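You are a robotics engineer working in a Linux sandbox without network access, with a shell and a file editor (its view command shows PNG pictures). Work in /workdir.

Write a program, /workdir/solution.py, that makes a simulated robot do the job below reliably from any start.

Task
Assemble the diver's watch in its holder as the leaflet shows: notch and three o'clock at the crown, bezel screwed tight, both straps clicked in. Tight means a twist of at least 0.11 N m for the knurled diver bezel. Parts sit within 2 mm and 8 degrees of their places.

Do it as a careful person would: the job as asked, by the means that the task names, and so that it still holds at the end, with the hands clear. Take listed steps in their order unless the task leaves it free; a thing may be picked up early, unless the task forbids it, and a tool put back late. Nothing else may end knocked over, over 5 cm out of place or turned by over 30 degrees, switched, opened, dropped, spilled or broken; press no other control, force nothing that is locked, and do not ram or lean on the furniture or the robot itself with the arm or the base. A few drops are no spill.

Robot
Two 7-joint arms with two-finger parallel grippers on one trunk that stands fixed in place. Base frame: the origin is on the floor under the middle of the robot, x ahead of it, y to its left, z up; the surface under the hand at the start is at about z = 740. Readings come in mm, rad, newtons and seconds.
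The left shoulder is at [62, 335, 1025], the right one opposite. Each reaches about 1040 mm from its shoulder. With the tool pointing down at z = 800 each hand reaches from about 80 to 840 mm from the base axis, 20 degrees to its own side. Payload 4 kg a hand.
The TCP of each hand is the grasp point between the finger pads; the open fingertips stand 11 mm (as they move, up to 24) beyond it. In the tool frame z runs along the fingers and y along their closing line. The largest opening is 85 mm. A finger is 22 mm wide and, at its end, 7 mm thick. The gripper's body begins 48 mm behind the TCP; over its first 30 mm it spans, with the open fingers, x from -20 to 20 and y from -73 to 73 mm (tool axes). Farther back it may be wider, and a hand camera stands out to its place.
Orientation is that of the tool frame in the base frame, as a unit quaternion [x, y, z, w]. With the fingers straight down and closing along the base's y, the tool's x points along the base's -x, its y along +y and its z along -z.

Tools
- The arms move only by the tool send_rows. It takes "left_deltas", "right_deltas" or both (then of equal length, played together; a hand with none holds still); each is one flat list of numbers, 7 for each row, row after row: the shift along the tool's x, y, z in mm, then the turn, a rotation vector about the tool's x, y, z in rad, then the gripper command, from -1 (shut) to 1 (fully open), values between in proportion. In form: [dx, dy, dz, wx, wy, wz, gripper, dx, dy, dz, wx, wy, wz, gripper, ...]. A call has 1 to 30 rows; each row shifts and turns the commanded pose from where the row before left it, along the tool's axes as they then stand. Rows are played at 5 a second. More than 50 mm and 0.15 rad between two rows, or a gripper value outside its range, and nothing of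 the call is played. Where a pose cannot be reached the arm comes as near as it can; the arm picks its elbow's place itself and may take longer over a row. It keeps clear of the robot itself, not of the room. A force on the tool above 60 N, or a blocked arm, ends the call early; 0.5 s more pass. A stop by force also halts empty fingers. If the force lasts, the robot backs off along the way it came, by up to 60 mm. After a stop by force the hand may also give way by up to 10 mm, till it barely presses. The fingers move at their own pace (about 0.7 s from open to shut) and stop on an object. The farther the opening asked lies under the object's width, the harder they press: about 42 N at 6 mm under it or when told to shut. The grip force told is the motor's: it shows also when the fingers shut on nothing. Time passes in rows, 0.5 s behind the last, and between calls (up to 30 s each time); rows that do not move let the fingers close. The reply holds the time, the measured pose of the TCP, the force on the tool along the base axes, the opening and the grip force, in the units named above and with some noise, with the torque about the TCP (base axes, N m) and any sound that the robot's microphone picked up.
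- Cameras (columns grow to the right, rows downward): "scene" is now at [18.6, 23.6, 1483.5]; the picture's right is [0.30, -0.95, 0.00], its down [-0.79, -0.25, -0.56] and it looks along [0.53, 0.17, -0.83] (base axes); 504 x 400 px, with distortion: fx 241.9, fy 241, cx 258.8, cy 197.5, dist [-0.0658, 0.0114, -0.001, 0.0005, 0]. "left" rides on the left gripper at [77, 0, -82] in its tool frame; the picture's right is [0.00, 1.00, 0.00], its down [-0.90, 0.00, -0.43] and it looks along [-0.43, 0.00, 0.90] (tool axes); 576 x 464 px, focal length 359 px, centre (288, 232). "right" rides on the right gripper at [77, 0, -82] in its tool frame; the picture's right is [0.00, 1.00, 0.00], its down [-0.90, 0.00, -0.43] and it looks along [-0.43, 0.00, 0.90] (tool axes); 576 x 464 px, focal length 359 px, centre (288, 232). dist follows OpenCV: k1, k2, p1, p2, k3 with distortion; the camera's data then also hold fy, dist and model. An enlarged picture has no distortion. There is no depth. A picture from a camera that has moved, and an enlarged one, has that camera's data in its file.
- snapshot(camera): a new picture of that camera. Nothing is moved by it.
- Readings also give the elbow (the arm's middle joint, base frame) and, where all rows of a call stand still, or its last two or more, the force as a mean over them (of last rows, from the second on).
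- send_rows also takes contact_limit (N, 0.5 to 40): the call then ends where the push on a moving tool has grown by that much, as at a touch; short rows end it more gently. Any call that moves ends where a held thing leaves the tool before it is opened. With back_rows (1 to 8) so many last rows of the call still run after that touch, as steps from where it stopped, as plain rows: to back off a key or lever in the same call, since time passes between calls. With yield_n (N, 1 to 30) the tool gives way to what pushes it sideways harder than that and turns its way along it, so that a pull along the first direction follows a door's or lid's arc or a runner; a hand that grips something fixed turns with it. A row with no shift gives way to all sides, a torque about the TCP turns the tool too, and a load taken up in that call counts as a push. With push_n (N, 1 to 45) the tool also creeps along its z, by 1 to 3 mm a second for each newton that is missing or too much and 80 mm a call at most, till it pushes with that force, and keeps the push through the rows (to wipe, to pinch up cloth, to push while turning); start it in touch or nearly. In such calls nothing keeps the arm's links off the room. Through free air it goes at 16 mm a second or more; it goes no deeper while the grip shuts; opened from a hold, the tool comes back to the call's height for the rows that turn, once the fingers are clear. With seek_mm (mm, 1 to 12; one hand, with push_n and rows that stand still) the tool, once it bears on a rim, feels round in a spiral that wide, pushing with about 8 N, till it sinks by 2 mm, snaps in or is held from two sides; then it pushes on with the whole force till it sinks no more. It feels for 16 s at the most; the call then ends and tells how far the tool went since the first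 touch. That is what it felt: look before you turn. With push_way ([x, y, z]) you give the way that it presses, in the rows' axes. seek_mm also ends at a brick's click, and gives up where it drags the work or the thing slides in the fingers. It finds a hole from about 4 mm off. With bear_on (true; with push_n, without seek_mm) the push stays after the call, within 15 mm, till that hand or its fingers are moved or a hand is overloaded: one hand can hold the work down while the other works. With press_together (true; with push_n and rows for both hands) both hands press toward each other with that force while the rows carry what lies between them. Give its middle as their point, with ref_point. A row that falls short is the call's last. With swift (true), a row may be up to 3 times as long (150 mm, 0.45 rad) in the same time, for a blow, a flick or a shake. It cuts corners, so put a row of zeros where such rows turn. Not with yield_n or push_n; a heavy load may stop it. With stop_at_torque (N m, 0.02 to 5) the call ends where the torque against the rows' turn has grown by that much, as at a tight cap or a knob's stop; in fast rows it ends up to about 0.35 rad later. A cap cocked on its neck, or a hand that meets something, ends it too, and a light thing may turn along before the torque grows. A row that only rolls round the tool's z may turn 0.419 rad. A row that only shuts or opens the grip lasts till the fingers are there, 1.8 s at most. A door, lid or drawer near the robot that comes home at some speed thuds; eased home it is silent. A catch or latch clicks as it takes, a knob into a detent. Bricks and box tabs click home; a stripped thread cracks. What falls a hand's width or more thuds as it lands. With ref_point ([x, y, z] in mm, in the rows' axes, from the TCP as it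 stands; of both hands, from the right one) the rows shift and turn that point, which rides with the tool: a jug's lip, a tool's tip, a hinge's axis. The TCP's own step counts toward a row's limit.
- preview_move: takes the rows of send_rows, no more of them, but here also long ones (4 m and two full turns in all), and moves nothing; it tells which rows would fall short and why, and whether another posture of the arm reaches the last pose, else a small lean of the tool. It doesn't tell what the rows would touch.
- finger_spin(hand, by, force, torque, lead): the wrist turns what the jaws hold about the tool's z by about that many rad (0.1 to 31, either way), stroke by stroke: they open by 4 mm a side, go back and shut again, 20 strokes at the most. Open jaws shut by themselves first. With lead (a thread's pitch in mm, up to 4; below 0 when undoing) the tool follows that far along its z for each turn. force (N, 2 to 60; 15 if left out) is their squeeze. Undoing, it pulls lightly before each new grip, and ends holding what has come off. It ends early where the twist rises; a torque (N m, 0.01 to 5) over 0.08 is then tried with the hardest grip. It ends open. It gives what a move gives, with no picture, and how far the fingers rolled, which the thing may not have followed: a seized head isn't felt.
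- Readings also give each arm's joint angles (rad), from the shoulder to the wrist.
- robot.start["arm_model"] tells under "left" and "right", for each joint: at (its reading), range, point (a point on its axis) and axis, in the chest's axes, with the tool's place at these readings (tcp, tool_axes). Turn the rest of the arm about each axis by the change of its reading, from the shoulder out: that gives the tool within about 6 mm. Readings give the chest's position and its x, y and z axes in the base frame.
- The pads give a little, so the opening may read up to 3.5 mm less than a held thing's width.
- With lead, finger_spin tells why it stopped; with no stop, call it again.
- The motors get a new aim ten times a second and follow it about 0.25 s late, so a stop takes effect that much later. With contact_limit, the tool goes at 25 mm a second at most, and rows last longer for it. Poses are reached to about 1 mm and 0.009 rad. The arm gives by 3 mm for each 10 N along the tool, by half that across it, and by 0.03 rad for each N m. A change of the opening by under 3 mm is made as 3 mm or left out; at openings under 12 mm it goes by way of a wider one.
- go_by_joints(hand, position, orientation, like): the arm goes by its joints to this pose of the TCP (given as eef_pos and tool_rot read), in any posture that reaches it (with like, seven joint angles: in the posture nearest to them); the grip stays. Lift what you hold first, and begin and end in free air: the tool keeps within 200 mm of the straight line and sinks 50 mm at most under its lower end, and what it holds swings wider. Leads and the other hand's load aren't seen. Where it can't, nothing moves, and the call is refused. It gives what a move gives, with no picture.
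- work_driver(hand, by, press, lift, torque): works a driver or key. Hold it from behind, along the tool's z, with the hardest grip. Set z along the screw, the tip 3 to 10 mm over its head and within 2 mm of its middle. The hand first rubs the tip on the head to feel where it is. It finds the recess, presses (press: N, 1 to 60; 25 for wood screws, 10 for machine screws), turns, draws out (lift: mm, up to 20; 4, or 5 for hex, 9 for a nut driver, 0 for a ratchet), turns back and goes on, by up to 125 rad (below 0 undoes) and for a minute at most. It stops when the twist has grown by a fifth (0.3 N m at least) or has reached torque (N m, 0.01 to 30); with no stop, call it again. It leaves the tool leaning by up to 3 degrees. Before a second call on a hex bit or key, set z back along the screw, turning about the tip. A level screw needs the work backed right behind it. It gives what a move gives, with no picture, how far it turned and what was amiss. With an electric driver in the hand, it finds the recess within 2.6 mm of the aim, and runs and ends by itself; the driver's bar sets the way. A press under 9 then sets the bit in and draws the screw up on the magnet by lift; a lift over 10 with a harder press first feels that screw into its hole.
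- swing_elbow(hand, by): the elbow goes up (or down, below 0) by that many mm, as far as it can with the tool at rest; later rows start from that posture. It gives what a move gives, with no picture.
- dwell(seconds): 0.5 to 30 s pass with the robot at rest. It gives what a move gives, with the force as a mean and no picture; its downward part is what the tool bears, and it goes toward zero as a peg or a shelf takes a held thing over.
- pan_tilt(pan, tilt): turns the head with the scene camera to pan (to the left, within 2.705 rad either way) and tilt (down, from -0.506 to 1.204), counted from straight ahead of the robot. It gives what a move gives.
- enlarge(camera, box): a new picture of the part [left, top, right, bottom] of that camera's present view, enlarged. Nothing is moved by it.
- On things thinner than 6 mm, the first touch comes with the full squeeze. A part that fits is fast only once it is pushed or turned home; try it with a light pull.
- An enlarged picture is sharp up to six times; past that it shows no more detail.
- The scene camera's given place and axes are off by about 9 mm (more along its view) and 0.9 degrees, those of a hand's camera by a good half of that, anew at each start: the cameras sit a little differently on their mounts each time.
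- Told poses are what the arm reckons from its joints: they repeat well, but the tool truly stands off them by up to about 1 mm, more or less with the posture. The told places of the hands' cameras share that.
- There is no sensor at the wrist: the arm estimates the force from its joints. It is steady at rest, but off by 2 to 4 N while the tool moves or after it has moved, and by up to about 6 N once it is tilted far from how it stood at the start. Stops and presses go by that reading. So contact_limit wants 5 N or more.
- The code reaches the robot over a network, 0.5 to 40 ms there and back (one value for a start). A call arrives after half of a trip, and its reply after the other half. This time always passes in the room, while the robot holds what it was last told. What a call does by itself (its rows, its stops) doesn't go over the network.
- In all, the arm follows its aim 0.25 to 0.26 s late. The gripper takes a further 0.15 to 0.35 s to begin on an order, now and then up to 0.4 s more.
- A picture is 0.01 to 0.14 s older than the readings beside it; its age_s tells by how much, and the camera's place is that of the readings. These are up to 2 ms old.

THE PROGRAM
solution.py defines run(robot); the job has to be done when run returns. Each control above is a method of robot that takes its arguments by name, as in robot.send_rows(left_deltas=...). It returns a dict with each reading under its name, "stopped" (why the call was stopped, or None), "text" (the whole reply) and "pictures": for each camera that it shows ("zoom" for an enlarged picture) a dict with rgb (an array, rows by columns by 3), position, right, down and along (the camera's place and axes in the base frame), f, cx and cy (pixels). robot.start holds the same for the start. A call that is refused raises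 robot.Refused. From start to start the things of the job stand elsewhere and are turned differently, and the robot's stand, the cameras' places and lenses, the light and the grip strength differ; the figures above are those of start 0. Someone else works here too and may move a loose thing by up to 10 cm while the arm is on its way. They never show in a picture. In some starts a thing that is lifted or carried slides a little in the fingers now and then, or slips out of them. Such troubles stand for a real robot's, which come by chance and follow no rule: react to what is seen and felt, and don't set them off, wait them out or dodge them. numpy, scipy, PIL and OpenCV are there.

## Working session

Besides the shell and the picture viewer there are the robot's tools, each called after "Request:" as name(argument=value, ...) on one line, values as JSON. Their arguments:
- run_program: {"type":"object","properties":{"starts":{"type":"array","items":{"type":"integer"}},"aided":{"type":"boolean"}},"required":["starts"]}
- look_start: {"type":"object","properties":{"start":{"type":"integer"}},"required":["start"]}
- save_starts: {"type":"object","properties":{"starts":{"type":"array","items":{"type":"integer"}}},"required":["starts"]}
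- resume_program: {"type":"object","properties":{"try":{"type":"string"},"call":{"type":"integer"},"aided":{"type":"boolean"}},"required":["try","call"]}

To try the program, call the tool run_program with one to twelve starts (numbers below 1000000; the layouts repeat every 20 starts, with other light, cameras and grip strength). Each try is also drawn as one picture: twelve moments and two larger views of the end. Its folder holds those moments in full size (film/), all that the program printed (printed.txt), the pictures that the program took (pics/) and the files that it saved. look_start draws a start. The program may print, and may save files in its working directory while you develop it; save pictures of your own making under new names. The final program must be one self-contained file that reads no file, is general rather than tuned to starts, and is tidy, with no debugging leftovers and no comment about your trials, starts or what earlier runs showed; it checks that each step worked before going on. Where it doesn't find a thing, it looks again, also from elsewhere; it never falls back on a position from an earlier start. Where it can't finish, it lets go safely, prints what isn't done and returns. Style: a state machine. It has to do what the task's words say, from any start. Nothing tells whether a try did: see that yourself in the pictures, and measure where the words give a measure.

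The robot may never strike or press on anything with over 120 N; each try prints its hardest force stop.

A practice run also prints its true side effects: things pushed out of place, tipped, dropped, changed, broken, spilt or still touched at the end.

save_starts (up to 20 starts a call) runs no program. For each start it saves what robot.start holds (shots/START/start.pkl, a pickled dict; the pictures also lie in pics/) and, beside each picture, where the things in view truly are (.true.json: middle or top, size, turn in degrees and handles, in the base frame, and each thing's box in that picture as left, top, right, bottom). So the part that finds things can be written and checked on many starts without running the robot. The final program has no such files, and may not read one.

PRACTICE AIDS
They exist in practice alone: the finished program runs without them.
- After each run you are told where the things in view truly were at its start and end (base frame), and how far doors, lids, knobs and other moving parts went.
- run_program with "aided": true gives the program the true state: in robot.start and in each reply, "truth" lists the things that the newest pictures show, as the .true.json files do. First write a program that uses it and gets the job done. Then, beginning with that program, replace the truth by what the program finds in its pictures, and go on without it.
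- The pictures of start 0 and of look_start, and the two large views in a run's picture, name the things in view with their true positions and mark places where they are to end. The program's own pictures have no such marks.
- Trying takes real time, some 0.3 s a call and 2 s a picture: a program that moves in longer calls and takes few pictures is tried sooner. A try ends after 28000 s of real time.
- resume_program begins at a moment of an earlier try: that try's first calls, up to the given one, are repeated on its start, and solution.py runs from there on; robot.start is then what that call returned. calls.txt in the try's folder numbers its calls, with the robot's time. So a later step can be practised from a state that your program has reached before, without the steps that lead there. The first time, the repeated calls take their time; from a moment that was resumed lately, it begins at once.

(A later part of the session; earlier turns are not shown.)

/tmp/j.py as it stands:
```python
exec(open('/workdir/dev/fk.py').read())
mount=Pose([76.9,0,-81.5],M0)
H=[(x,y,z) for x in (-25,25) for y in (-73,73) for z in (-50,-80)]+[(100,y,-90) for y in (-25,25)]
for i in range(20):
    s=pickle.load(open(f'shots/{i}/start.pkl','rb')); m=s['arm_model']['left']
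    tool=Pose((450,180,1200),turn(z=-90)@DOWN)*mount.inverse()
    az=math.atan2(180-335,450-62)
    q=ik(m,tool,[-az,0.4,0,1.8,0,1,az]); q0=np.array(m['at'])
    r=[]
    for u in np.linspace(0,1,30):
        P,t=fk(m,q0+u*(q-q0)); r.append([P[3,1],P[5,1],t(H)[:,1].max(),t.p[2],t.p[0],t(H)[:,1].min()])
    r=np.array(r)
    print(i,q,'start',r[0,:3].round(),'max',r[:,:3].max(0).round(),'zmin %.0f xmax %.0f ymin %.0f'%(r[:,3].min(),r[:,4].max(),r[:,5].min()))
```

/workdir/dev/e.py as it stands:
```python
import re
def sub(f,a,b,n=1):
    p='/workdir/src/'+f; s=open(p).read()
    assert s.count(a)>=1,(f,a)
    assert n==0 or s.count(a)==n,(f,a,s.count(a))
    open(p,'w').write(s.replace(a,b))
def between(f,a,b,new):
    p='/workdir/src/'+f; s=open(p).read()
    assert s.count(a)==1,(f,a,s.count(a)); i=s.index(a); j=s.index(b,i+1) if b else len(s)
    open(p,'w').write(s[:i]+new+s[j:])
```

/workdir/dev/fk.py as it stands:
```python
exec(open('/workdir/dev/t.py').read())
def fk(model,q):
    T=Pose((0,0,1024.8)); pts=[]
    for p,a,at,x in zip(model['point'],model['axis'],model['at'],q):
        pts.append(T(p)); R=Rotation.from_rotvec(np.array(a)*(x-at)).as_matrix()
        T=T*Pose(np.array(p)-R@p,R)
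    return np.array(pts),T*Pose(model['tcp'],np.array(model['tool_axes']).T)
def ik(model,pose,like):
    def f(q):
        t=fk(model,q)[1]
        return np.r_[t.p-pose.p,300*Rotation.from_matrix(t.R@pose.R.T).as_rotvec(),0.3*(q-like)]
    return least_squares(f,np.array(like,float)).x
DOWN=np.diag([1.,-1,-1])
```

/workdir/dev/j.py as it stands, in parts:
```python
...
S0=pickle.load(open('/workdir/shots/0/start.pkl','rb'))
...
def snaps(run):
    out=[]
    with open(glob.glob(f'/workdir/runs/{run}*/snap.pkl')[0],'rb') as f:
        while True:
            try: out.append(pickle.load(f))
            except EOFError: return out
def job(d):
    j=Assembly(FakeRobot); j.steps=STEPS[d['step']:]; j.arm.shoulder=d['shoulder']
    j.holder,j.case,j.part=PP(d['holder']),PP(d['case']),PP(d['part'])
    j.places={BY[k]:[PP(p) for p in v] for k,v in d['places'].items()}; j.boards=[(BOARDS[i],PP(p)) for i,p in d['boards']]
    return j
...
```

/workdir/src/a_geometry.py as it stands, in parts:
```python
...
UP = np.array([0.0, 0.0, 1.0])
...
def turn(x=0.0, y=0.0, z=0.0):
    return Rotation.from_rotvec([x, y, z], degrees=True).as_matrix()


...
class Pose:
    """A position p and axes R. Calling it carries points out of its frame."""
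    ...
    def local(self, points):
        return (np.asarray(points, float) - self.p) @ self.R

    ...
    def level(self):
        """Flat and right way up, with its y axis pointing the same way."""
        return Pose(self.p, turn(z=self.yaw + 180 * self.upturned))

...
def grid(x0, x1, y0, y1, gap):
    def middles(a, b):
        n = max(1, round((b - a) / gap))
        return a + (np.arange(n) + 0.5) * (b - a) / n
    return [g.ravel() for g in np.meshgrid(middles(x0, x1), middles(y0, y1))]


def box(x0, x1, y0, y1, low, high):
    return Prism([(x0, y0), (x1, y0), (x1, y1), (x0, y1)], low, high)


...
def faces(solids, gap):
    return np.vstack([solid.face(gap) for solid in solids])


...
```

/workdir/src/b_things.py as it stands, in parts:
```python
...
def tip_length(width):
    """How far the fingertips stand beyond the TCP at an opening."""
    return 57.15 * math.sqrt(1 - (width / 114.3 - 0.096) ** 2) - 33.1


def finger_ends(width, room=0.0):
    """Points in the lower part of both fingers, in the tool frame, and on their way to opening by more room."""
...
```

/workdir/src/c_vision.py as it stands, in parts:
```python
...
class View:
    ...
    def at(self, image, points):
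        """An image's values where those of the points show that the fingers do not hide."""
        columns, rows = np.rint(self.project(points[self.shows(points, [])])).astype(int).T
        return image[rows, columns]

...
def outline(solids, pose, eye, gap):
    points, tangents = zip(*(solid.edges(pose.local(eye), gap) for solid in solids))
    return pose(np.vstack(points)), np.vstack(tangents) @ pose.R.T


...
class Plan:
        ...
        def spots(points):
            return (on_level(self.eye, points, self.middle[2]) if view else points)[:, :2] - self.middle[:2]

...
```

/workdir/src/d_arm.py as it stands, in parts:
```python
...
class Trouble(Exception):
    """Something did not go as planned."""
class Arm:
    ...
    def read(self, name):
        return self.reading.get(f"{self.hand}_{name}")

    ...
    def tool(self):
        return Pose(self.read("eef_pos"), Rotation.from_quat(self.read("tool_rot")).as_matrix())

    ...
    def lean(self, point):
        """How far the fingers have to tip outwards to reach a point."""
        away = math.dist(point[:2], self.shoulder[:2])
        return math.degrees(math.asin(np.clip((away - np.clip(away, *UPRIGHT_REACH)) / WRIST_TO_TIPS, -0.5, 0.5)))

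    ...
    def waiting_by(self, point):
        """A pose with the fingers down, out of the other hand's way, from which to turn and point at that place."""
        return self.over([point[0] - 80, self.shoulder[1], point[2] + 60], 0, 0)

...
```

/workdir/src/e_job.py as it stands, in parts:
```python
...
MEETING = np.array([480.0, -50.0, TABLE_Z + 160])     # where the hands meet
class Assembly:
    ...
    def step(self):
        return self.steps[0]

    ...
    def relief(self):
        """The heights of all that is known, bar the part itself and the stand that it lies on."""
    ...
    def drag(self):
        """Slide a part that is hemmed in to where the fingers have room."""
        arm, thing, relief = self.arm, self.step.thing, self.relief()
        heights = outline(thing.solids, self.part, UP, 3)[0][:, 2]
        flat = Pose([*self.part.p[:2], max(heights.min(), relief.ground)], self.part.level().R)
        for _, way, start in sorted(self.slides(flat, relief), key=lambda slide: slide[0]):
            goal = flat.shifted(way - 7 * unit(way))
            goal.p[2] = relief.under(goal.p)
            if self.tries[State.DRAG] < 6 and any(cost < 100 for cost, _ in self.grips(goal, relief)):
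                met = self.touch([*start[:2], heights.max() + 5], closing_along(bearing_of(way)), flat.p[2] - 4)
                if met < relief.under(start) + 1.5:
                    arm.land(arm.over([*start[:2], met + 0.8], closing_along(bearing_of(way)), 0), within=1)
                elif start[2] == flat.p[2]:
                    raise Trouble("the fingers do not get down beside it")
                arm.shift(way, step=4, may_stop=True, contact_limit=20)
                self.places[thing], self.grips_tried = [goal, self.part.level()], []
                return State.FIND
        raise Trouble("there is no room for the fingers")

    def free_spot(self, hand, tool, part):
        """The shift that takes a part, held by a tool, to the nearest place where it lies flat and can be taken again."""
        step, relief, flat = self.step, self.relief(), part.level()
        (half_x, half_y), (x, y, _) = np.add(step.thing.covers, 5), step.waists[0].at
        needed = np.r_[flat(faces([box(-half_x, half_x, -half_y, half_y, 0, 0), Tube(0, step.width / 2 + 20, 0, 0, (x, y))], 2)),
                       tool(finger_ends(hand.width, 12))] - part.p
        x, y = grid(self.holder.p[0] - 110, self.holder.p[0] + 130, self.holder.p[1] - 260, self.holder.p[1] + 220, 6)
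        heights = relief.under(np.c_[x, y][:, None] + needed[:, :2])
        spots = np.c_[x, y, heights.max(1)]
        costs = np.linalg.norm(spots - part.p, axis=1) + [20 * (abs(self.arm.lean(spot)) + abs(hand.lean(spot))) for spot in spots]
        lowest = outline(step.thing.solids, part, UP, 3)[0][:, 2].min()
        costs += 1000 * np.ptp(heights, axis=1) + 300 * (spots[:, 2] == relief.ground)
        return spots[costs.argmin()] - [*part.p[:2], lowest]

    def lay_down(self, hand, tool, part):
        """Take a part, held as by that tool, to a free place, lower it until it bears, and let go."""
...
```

```bash
cd /workdir; for r in 155 156; do sed -n '/^TURN_OVER case/,/TROUBLE/p' runs/069_start$r/log.txt | grep -v "T [^s]\|T s[^t]\|T st[^e]" | sed 's/ \+/ /g; s/ z \[[^]]*\]//; s/ \[-*[0-9.]*, .*\] \[.*\]$//' | cut -c1-130 | grep -A9 -m1 "right tips.* -8[0-9]\.\|right tips.* -9[0-9]\." ; echo; done; sed -n '/^SET_DOWN case/,/^NEXT case/p' runs/069_start156/log.txt | grep "fit\|land\|TROU\|T steel" | cut -c1-130 | head -14; sed -n '/^SET_DOWN case/,/^CHECK case/p' runs/068_start152/log.txt | grep "fit\|land\|TROU\|T steel" | cut -c1-130 | head -14
```

```text
 . 73 right tips [479.29 -82.1 900.59] off 0.9 F [-1.5 -1.2 7.6] w 58.4 0.1
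 T steel diver case [480.0, -68.0, 901.0] 180.0 90 [863.0, 938.0]
 . 74 right tips [479.39 -82.3 900.59] off 1.1 F [-1.46 -1.13 7.63] w 58.4 0.1
 . 75 right tips [479.99 -79.6 900.39] off 1.1 F [-1.37 -1.77 7.21] w 58.4 0.0
 . 76 right tips [479.49 -77.61 900.19] off 1.3 F [-1.78 -2.09 7.1 ] w 58.0 0.0
 . 77 right tips [480.29 -75.31 900.39] off 1.5 F [-1.57 -2.04 7.08] w 58.0 0.1
 . 78 right tips [479.79 -73.21 900.39] off 1.4 F [-1.67 -1.89 6.95] w 58.0 0.0
 . 79 right tips [479.79 -71.3 899.99] off 1.8 F [-1.82 -2.07 7.32] w 58.4 0.7
 . 80 right tips [480.7 -70.45 899.37] off 4.1 F [-1.96 -5.51 6.67] w 42.4 0.8
 T steel diver case [481.0, -65.0, 901.0] 180.0 90 [863.0, 939.0]

 . 72 right tips [479.08 -80.13 901. ] off 1.2 F [ 4.2 -4.4 -0.7] w 58.5 0.0
 . 73 right tips [479.31 -80.33 900.88] off 1.1 F [ 4.1 -4.45 -0.61] w 58.5 0.1
 . 74 right tips [479.71 -78.01 900.78] off 1.0 F [ 3.35 -3.85 -0.84] w 58.0 0.0
 . 75 right tips [479.61 -75.71 900.78] off 1.0 F [ 3.57 -4.63 -0.62] w 58.0 0.0
 . 76 right tips [478.81 -73.41 900.88] off 1.5 F [ 3.85 -4.46 -0.01] w 58.0 0.0
 . 77 right tips [479.91 -71.23 900.78] off 0.9 F [ 3.49 -5.21 -0.1 ] w 58.5 0.0
 . 78 right tips [479.68 -69.33 900.9 ] off 1.0 F [ 3.22 -5.89 -0.11] w 58.5 0.6
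 T steel diver case [480.0, -67.0, 901.0] -180.0 90 [863.0, 939.0]
 ! 79 send_rows ['stopped in row 3 (right hand): the held thing left the tool; the commanded pose is now the measured one']
 . 79 right tips [480.68 -68.27 899.93] off 3.2 F [ 2.97 -8.57 -0.23] w 41.1 0.0

      T steel diver case [438.0, 316.0, 909.0] -90.0 1 [902.0, 915.0]
      T steel diver case [478.0, 287.0, 850.0] -90.0 1 [844.0, 857.0]
      T steel diver case [518.0, 258.0, 792.0] -90.0 1 [785.0, 798.0]
    fit case [17] [-2.95 -2.39 20.15] yaw -0.7 tilt 1.6 met 0.37 moved [-1.24 -0.13 -0.15] [-0.12  1.47  0.96]
    fit case [17] [-2.9  -1.88 21.84] yaw -0.0 tilt 0.6 met 0.55 moved [-0.68 -0.06 -1.83] [-0.1   0.36  0.25]
      T steel diver case [519.0, 258.0, 778.0] -90.0 1 [772.0, 784.0]
      T steel diver case [519.0, 258.0, 775.0] -90.0 0 [769.0, 781.0]
    land 1 [-1.11  2.73  4.64] yaw 0.11 F [-3.7 -0.3 12.2]
  TROUBLE Trouble('something is in the way of the hand')
      T steel diver case [519.0, 260.0, 776.0] -90.0 0 [770.0, 781.0]
      T steel diver case [518.0, 261.0, 790.0] -90.0 0 [784.0, 796.0]
      T steel diver case [519.0, 258.0, 791.0] -90.0 0 [785.0, 796.0]
    fit case [18] [-2.84 -1.05 20.48] yaw -0.0 tilt 0.5 met 0.55 moved [-0.12 -0.   -0.04] [ 0.09 -0.65 -0.  ]
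    fit case [18] [-2.84 -0.98 20.55] yaw -0.0 tilt 0.5 met 0.55 moved [-0.05 -0.   -0.11] [ 0.12 -0.58 -0.01]
      T steel diver case [548.0, 285.0, 790.0] -85.0 0 [784.0, 796.0]
      T steel diver case [420.0, 155.0, 791.0] -90.0 0 [785.0, 797.0]
    fit case [17] [-0.2   0.44 21.49] yaw 0.4 tilt 0.1 met 0.51 moved [-0.27 -0.28  0.01] [ 0.11 -0.16 -0.33]
    fit case [17] [-0.21  0.36 21.39] yaw 0.4 tilt 0.1 met 0.51 moved [-0.34 -0.28  0.11] [ 0.17 -0.25 -0.34]
      T steel diver case [420.0, 155.0, 779.0] -90.0 0 [773.0, 785.0]
      T steel diver case [421.0, 155.0, 770.0] -90.0 0 [764.0, 776.0]
      T steel diver case [420.0, 154.0, 771.0] -90.0 0 [765.0, 776.0]
      T steel diver case [420.0, 155.0, 770.0] -90.0 1 [764.0, 776.0]
    land 3 [ 0.54 -0.95  4.09] yaw -0.09 F [-2.3  1.1  9.1]
  TROUBLE Trouble('something is in the way of the hand')
      T steel diver case [420.0, 154.0, 770.0] -90.0 0 [764.0, 776.0]
      T steel diver case [421.0, 153.0, 781.0] -90.0 0 [775.0, 787.0]
  TROUBLE Trouble('stopped in row 3 (left hand): the held thing left the tool; the commanded pose is now the measured one')
      T steel diver case [421.0, 153.0, 785.0] -90.0 0 [779.0, 791.0]
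```

```bash
cd /workdir; python3 - <<'E'
exec(open('dev/e.py').read())
sub('e_job.py','''        costs = np.linalg.norm(spots - part.p, axis=1) + [20 * (abs(self.arm.lean(spot)) + abs(hand.lean(spot))) for spot in spots]
        lowest = outline(step.thing.solids, part, UP, 3)[0][:, 2].min()
        costs += 1000 * np.ptp(heights, axis=1) + 300 * (spots[:, 2] == relief.ground)
''','''        leans = np.abs([(self.arm.lean(spot), hand.lean(spot)) for spot in spots]).max(1)
        costs = np.linalg.norm(spots - part.p, axis=1) + 300 * (leans + (spots[:, 2] == relief.ground) + 3 * np.ptp(heights, 1))
        lowest = outline(step.thing.solids, part, UP, 3)[0][:, 2].min()
''')
sub('e_job.py','''        raise Trouble("there is no room for the fingers")''','''        self.places[thing].pop(0)
        raise Trouble("there is no room for the fingers")''')
E
dev/build.sh "_flip(only=(1,2,6,7,8))"
```

```text
2129 solution.py
```

Request:
run_program(starts=[155,157], aided=true)

```text
start 155: the program ran to its end; ended at 299 s after 203 calls; force stops 0; side effects: none; picture: runs/070_start155/film.png
truly, at the start (base frame, mm): steel diver case middle [620.0, 250.0, 765.0], turned -99.0 degrees; notched casing ring middle [593.0, 329.0, 761.0], turned -99.0 degrees; blue dial movement middle [528.0, 264.0, 763.0], turned -99.0 degrees; stemmed diver crown middle [648.0, 38.0, 763.0], turned -82.0 degrees; orange dial ring middle [484.0, 346.0, 760.0], turned -99.0 degrees; thick diver crystal middle [439.0, 278.0, 761.0], turned -99.0 degrees; knurled diver bezel middle [659.0, -39.0, 763.0], turned -82.0 degrees; short diver strap middle [512.0, 13.0, 762.0], turned -82.0 degrees; long diver strap middle [520.0, -59.0, 761.0], turned -82.0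 degrees; case parts board middle [538.0, 299.0, 750.0], turned -99.0 degrees; clock battery middle [457.0, -227.0, 761.0], turned -90.0 degrees; strap parts board middle [560.0, -17.0, 752.0], turned -82.0 degrees; rubber shaft washer middle [457.0, -305.0, 760.0], turned -90.0 degrees; leaflet middle [865.0, 121.0, 873.0], turned -83.0 degrees; washer board middle [457.0, -315.0, 750.0], turned -90.0 degrees
truly, at the end (base frame, mm): steel diver case middle [570.0, 155.0, 770.0], turned -90.0 degrees; notched casing ring middle [663.0, 89.0, 748.0], turned 90.0 degrees; blue dial movement middle [528.0, 264.0, 763.0], turned -99.0 degrees; stemmed diver crown middle [648.0, 38.0, 763.0], turned -82.0 degrees; orange dial ring middle [484.0, 346.0, 760.0], turned -99.0 degrees; thick diver crystal middle [439.0, 278.0, 761.0], turned -99.0 degrees; knurled diver bezel middle [659.0, -39.0, 763.0], turned -82.0 degrees; short diver strap middle [512.0, 13.0, 762.0], turned -82.0 degrees; long diver strap middle [520.0, -59.0, 761.0], turned -82.0 degrees; strap parts board middle [560.0, -17.0, 752.0], turned -82.0 degrees; case parts board middle [538.0, 299.0, 750.0], turned -99.0 degrees; leaflet middle [865.0, 121.0, 873.0], turned -83.0 degrees; clock battery middle [457.0, -227.0, 761.0], turned -90.0 degrees; washer board middle [457.0, -315.0, 750.0], turned -90.0 degrees
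TURN_OVER, casing ring: the place is out of reach
FIND, casing ring: the place is out of reach
RECOVER, casing ring: it found no way there; nothing moved
RECOVER, casing ring: it found no way there; nothing moved
RECOVER, casing ring: it found no way there; nothing moved
RECOVER, casing ring: it found no way there; nothing moved
RECOVER, casing ring: it found no way there; nothing moved
RECOVER, casing ring: it found no way there; nothing moved
RECOVER, casing ring: it found no way there; nothing moved
RECOVER, casing ring: it found no way there; nothing moved
RECOVER, casing ring: it found no way there; nothing moved
RECOVER, casing ring: it found no way there; nothing moved
Not done: casing ring, movement, crown, dial ring, crystal, bezel, short strap, long strap
LEAVE, casing ring: the place is out of reach

start 157: the program ran to its end; ended at 808 s after 429 calls; force stops 0; side effects: none; picture: runs/070_start157/film.png
truly, at the start (base frame, mm): steel diver case middle [598.0, 296.0, 765.0], turned -77.0 degrees; notched casing ring middle [544.0, 359.0, 761.0], turned -77.0 degrees; blue dial movement middle [508.0, 274.0, 763.0], turned -77.0 degrees; stemmed diver crown middle [566.0, 72.0, 763.0], turned -79.0 degrees; orange dial ring middle [437.0, 334.0, 760.0], turned -77.0 degrees; thick diver crystal middle [420.0, 253.0, 761.0], turned -77.0 degrees; knurled diver bezel middle [582.0, -4.0, 763.0], turned -79.0 degrees; short diver strap middle [433.0, 40.0, 762.0], turned -79.0 degrees; long diver strap middle [444.0, -32.0, 761.0], turned -79.0 degrees; strap parts board middle [481.0, 13.0, 752.0], turned -79.0 degrees; case parts board middle [505.0, 310.0, 750.0], turned -77.0 degrees; clock battery middle [407.0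, -227.0, 761.0], turned -90.0 degrees; rubber shaft washer middle [407.0, -305.0, 760.0], turned -90.0 degrees; washer board middle [407.0, -315.0, 750.0], turned -90.0 degrees
truly, at the end (base frame, mm): steel diver case middle [519.0, 155.0, 770.0], turned -89.0 degrees; notched casing ring middle [519.0, 155.0, 768.0], turned -90.0 degrees; blue dial movement middle [609.0, -80.0, 727.0], turned 86.0 degrees; stemmed diver crown middle [566.0, 72.0, 763.0], turned -79.0 degrees; orange dial ring middle [437.0, 334.0, 760.0], turned -77.0 degrees; thick diver crystal middle [420.0, 253.0, 761.0], turned -77.0 degrees; knurled diver bezel middle [582.0, -4.0, 763.0], turned -79.0 degrees; short diver strap middle [433.0, 40.0, 762.0], turned -79.0 degrees; long diver strap middle [444.0, -32.0, 761.0], turned -79.0 degrees; case parts board middle [505.0, 310.0, 750.0], turned -77.0 degrees; blue dial pan middle [570.0, -330.0, 760.0], turned -90.0 degrees; dial rest middle [570.0, -330.0, 746.0], turned -90.0 degrees; wooden clock case middle [579.0, -515.0, 751.0], turned -90.0 degrees; leaflet middle [814.0, -515.0, 873.0], turned -90.0 degrees; knurled shaft nut middle [407.0, -415.0, 762.0], turned -90.0 degrees; brass shaft washer middle [407.0, -360.0, 760.0], turned -90.0 degrees
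SET_DOWN, case: stopped in row 6 (left hand): the held thing left the tool; the commanded pose is now the measured one
CHECK, case: the case is not seated in the holder
TURN_OVER, casing ring: stopped in row 16 (left hand): the held thing left the tool; the commanded pose is now the measured one
CHECK, casing ring: it is not at its seat
The movement is nowhere to be seen.
Not done: movement, crown, dial ring, crystal, bezel, short strap, long strap
```

```bash
cd /workdir; python3 - <<'E'
exec(open('/workdir/dev/j.py').read())
print(S0['arm_model']['right']['point'][1],S0['arm_model']['left']['point'][1], S0['chest position'])
d=[s for s in snaps('070_start155') if s['state']=='TURN_OVER'][0]; j=job(d); print(j.helper.shoulder,j.helper.lean(np.array([664,137,760.])),j.helper.lean(np.array([664,80,760.])))
E
awk '/^TURN_OVER casing/{n++} n>=1' runs/070_start155/log.txt | grep -m2 -A1 "out of reach" | sed 's/ \+/ /g' | cut -c1-190; awk '/^TURN_OVER movement/{n++} n>=1' runs/070_start157/log.txt | grep -v "T [^b]" | sed 's/ \+/ /g; s/ z \[[^]]*\]//; s/ \[-*[0-9.]*, .*\] \[.*\]$//' | cut -c1-130 | grep -B30 -m1 "^FIND" | tail -24
```

```text
[60.9, -335.3, 0.0] [62.1, 334.9, 0.0] [0.0, -0.0, 1024.8]
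[  60.9 -335.3 1024.8] 10.657015350017808 4.738258153353027
 ! 130 send_rows ['right hand out of reach, approached as far as the arm can: row 21 (row 21: joint 4 at its end (1 is at the shoulder); short by 14.0 mm and 0.0 rad)']
 . 130 right tips [664.19 73.95 810.53] z [ 0. 0. -1.] off 63.3 F [-1.1 2. 0.6] w 37.7 15.8 [0.581, 1.403, -0.518, 0.04, 0.517, 1.698, -0.6] [409.8, -108.1, 1098.0]
--
 ! 132 send_rows ['right hand out of reach, approached as far as the arm can: row 3 (row 3: joint 4 at its end (1 is at the shoulder); short by 12.0 mm and 0.0 rad)']
 . 132 right tips [662.41 73.23 835.53] z [ 0.01 0.01 -1. ] off 163.3 F [-1. 1.5 0.5] w 46.8 0.0 [0.586, 1.379, -0.513, 0.019, 0.513, 1.735, -0.593] [406.8, -107.1, 1108.0]
 T blue dial movement [399.0, -332.0, 961.0] 90.0 180 [957.0, 964.0]
 . 355 right tips [ 605.35 -100.8 792.25] off 2.4 F [ 0.1 -0.1 -0.5] w 30.0 24.7
 T blue dial movement [604.0, -101.0, 793.0] 88.0 180 [790.0, 797.0]
 . 356 right tips [ 606.45 -101.5 747.95] off 1.8 F [ 0.5 -0.1 0.9] w 30.0 24.8
 T blue dial movement [605.0, -101.0, 749.0] 88.0 180 [745.0, 752.0]
 . 357 right tips [ 605.85 -100.9 747.85] off 2.0 F [ 0.54 -0.41 1.12] w 30.0 24.5
 T blue dial movement [604.0, -101.0, 749.0] 88.0 180 [745.0, 752.0]
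 . 358 right tips [ 606.25 -101.1 745.15] off 2.3 F [ 1.18 -0.84 1.27] w 30.0 24.3
 T blue dial movement [605.0, -101.0, 746.0] 88.0 180 [742.0, 750.0]
 . 359 right tips [ 606. -101.1 742.95] off 2.1 F [ 1.25 -1.13 1.02] w 30.0 24.7
 T blue dial movement [604.0, -101.0, 744.0] 88.0 180 [740.0, 748.0]
 . 360 right tips [ 606.55 -100.85 742.55] off 1.7 F [ 1.58 -0.85 4.26] w 30.0 24.1
 T blue dial movement [605.0, -101.0, 744.0] 88.0 180 [740.0, 747.0]
 . 361 right tips [ 607.35 -100.8 742.45] off 0.8 F [ 0.6 -1.7 5.5] w 30.0 25.1
 T blue dial movement [606.0, -100.0, 744.0] 88.0 180 [740.0, 747.0]
 . 362 right tips [ 607.3 -100.9 743.37] off 0.8 F [ 1.54 -0.92 1.58] w 38.8 0.0
 T blue dial movement [606.0, -98.0, 742.0] 88.0 180 [738.0, 745.0]
 . 363 right tips [ 607.3 -100.9 744.65] off 0.8 F [ 1.51 -0.94 1.46] w 47.5 0.1
 T blue dial movement [606.0, -99.0, 737.0] 88.0 180 [733.0, 740.0]
 . 364 right tips [ 607.44 -100.2 998.95] off 1.6 F [-1.4 0.4 0.2] w 47.5 0.1
 T blue dial movement [606.0, -98.0, 727.0] 88.0 180 [723.0, 730.0]
 . 365 right tips [ 605.9 -383.86 998.65] off 1.6 F [ 1.6 -2.1 0.4] w 47.5 0.1
 T blue dial movement [606.0, -97.0, 727.0] 88.0 180 [723.0, 731.0]
FIND movement call 365 t 664 cpu 305 w 50.2/0.1 
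```

```bash
cd /workdir; python3 - <<'E'
import cv2,glob,numpy as np
im=cv2.imread('start0/pics/000_scene.png'); f=sorted(glob.glob('runs/070_start157/film/*'))
print(f[-3:]); b=cv2.imread(f[-1]); b=cv2.resize(b,(int(b.shape[1]*600/b.shape[0]),600))
cv2.imwrite('/tmp/m.png',np.hstack([cv2.resize(im,(756,600)),b]))
E
```

```text
['runs/070_start157/film/09_483s.png', 'runs/070_start157/film/10_641s.png', 'runs/070_start157/film/11_808s.png']
```

View /tmp/m.png

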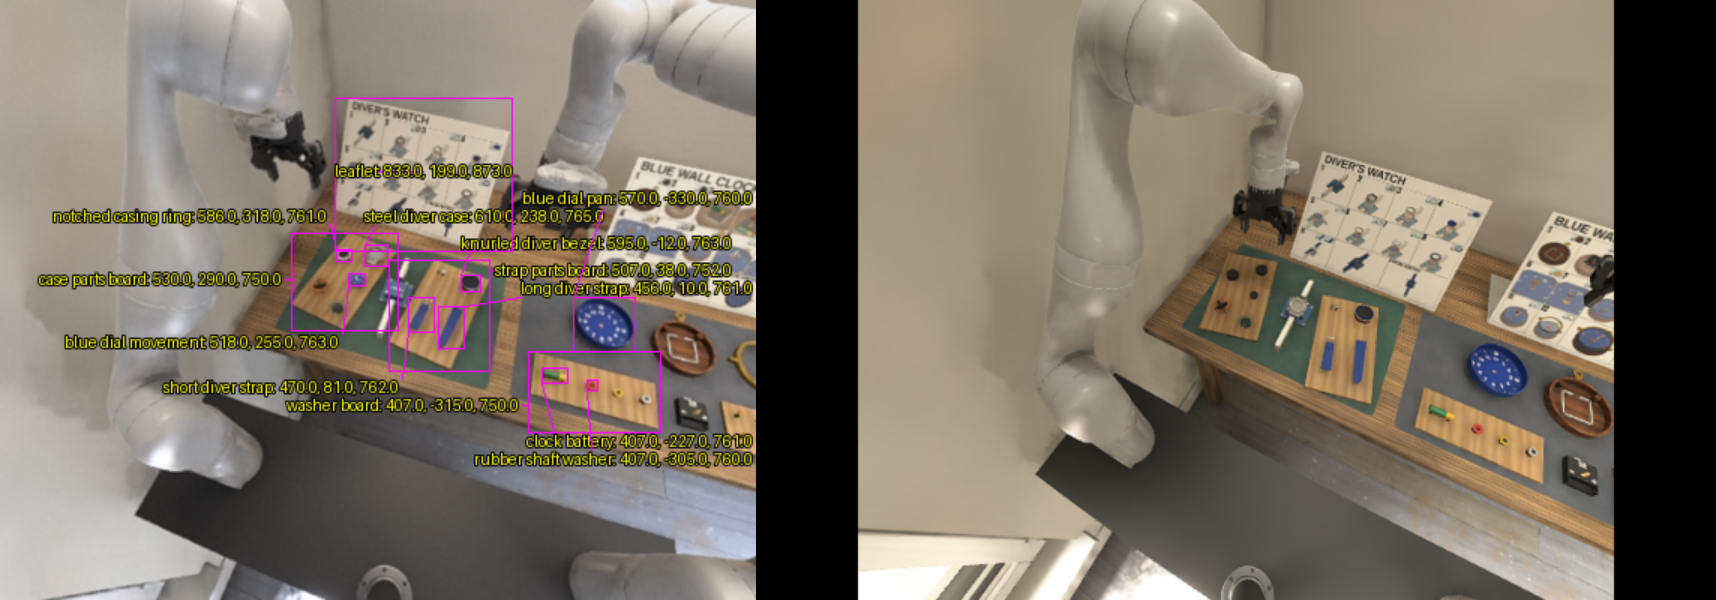

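```bash
cd /workdir; python3 - <<'E'
exec(open('dev/e.py').read())
between('e_job.py','        step, relief, flat = self.step, self.relief(), part.level()','    def lay_down(','''        step, relief, waist = self.step, self.relief(), self.step.waists[0]
        (half_x, half_y), span = np.add(step.thing.covers, 3), step.width / 2 + 18
        flat = Pose([*part.p[:2], outline(step.thing.solids, part, UP, 3)[0][:, 2].min()], part.level().R)
        body = flat(faces([box(-half_x, half_x, -half_y, half_y, 0, 0)], 2)) - flat.p
        regrip = flat * Pose((*waist.at[:2], 0), turn(z=waist.side))
        hands = np.r_[tool(finger_ends(hand.width, 15)), regrip(faces([box(-14, 14, -span, span, 0, 0)], 2))] - flat.p
        x, y = grid(self.holder.p[0] - 110, self.holder.p[0] + 130, self.holder.p[1] - 260, self.holder.p[1] + 220, 5)
        under, beside = (relief.under(np.c_[x, y][:, None] + points[:, :2]) for points in (body, hands))
        spots = np.c_[x, y, under.max(1)]
        uneven = np.ptp(under, 1) + (beside - np.maximum(hands[:, 2], 0) - spots[:, 2:]).max(1)
        leans = np.abs([(self.arm.lean(spot), hand.lean(spot)) for spot in spots]).max(1)
        costs = np.linalg.norm(spots - part.p, axis=1) + 300 * (leans + uneven + (spots[:, 2] == relief.ground))
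        return spots[costs.argmin()] - flat.p

''')
E
cat > /tmp/f.py <<'E'
exec(open('/workdir/dev/j.py').read())
for r in sorted(glob.glob('/workdir/runs/06[67]_*'))[::2]:
    run=r.split('/')[-1]; S=snaps(run); out=[]; t=time.time()
    for k in (0,1,6,7,8):
        d=[s for s in S if s['step']==k and s['state']=='PICK']
        if not d: continue
        j=job(d[0]); h=j.helper; w=j.step.waists[0]; tool=h.waiting_by(MEETING)
        h.reading=dict(h.reading,right_width=w.width)
        part=Pose(tool([0,0,tip_length(w.width)]),turn(z=-w.side))*Pose(-np.array(w.at)+[0,0,3])
        p=part.p+j.free_spot(h,tool,part); out.append('%s l%.0f'%(np.round(j.holder.local(p)).astype(int),h.lean(p)))
    print(run[-3:],*out,'%.0fs'%(time.time()-t))
E
python3 /tmp/f.py;  dev/build.sh "_flip(only=(1,6,7,8))"
```

```text
200 [162  13   3] l0 [167  13   3] l0 [162  13   3] l0 [177  43   3] l0 [158 -67 -15] l0 3s
202 [167  13   3] l0 [177  13   3] l0 [172  13   3] l0 [ 158 -107    3] l0 [258 -77 -15] l0 3s
204 [217  28   3] l0 [227  28   3] l0 [222  28   3] l0 [218 -97   3] l0 [253 -77 -15] l0 3s
206 [177  13   3] l0 [182  13   3] l0 [177  13   3] l0 [ 173 -107    3] l0 [258 -42 -15] l0 3s
208 [222  -8   3] l0 [232  -3   3] l0 [222 -13   3] l0 [ 257 -108  -15] l0 [ 177 -108  -15] l0 3s
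205 [243   7   3] l0 [248   7   3] l0 [243   7   3] l0 [253  32   3] l0 [252 -93 -15] l0 2s
211 [163  27   3] l0 [168  27   3] l0 [168  27   3] l0 [178  52   3] l0 [177 -78 -15] l0 3s
213 [233  12   3] l0 [243  17   3] l0 [238  17   3] l0 [ 257 -103  -15] l0 [222 -13  -5] l0 3s
215 [207  28   3] l0 [212  28   3] l0 [207  28   3] l0 [178 -92 -15] l0 [228 -72 -15] l0 3s
217 [177  -3   3] l0 [182  -3   3] l0 [177  -3   3] l0 [183  22   3] l0 [252 -88 -15] l0 2s
219 [187  -3   3] l0 [197  -3   3] l0 [193   2   3] l0 [ 192 -108    3] l0 [257 -13 -15] l0 2s
2131 solution.py
```

```bash
cd /workdir; ls; ls runs | tail -5; wc -l src/*; cat dev/build.sh; cat /tmp/f.py
```

```text
__pycache__
dev
pics
runs
shots
solution.py
src
start0
068_start154
069_start155
069_start156
070_start155
070_start157
   218 src/a_geometry.py
   171 src/b_things.py
   410 src/c_vision.py
   244 src/d_arm.py
   929 src/e_job.py
   158 src/z_debug.py
  2130 total
#!/bin/bash
cd /workdir
if [ "$1" = final ]; then cat src/[a-e]_*.py > solution.py; else cat src/[a-e]_*.py src/z_debug.py > solution.py; [ -n "$1" ] && echo "$1" >> solution.py; fi
python3 -m py_compile solution.py && wc -l solution.py
exec(open('/workdir/dev/j.py').read())
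for r in sorted(glob.glob('/workdir/runs/06[67]_*'))[::2]:
    run=r.split('/')[-1]; S=snaps(run); out=[]; t=time.time()
    for k in (0,1,6,7,8):
        d=[s for s in S if s['step']==k and s['state']=='PICK']
        if not d: continue
        j=job(d[0]); h=j.helper; w=j.step.waists[0]; tool=h.waiting_by(MEETING)
        h.reading=dict(h.reading,right_width=w.width)
        part=Pose(tool([0,0,tip_length(w.width)]),turn(z=-w.side))*Pose(-np.array(w.at)+[0,0,3])
        p=part.p+j.free_spot(h,tool,part); out.append('%s l%.0f'%(np.round(j.holder.local(p)).astype(int),h.lean(p)))
    print(run[-3:],*out,'%.0fs'%(time.time()-t))
```

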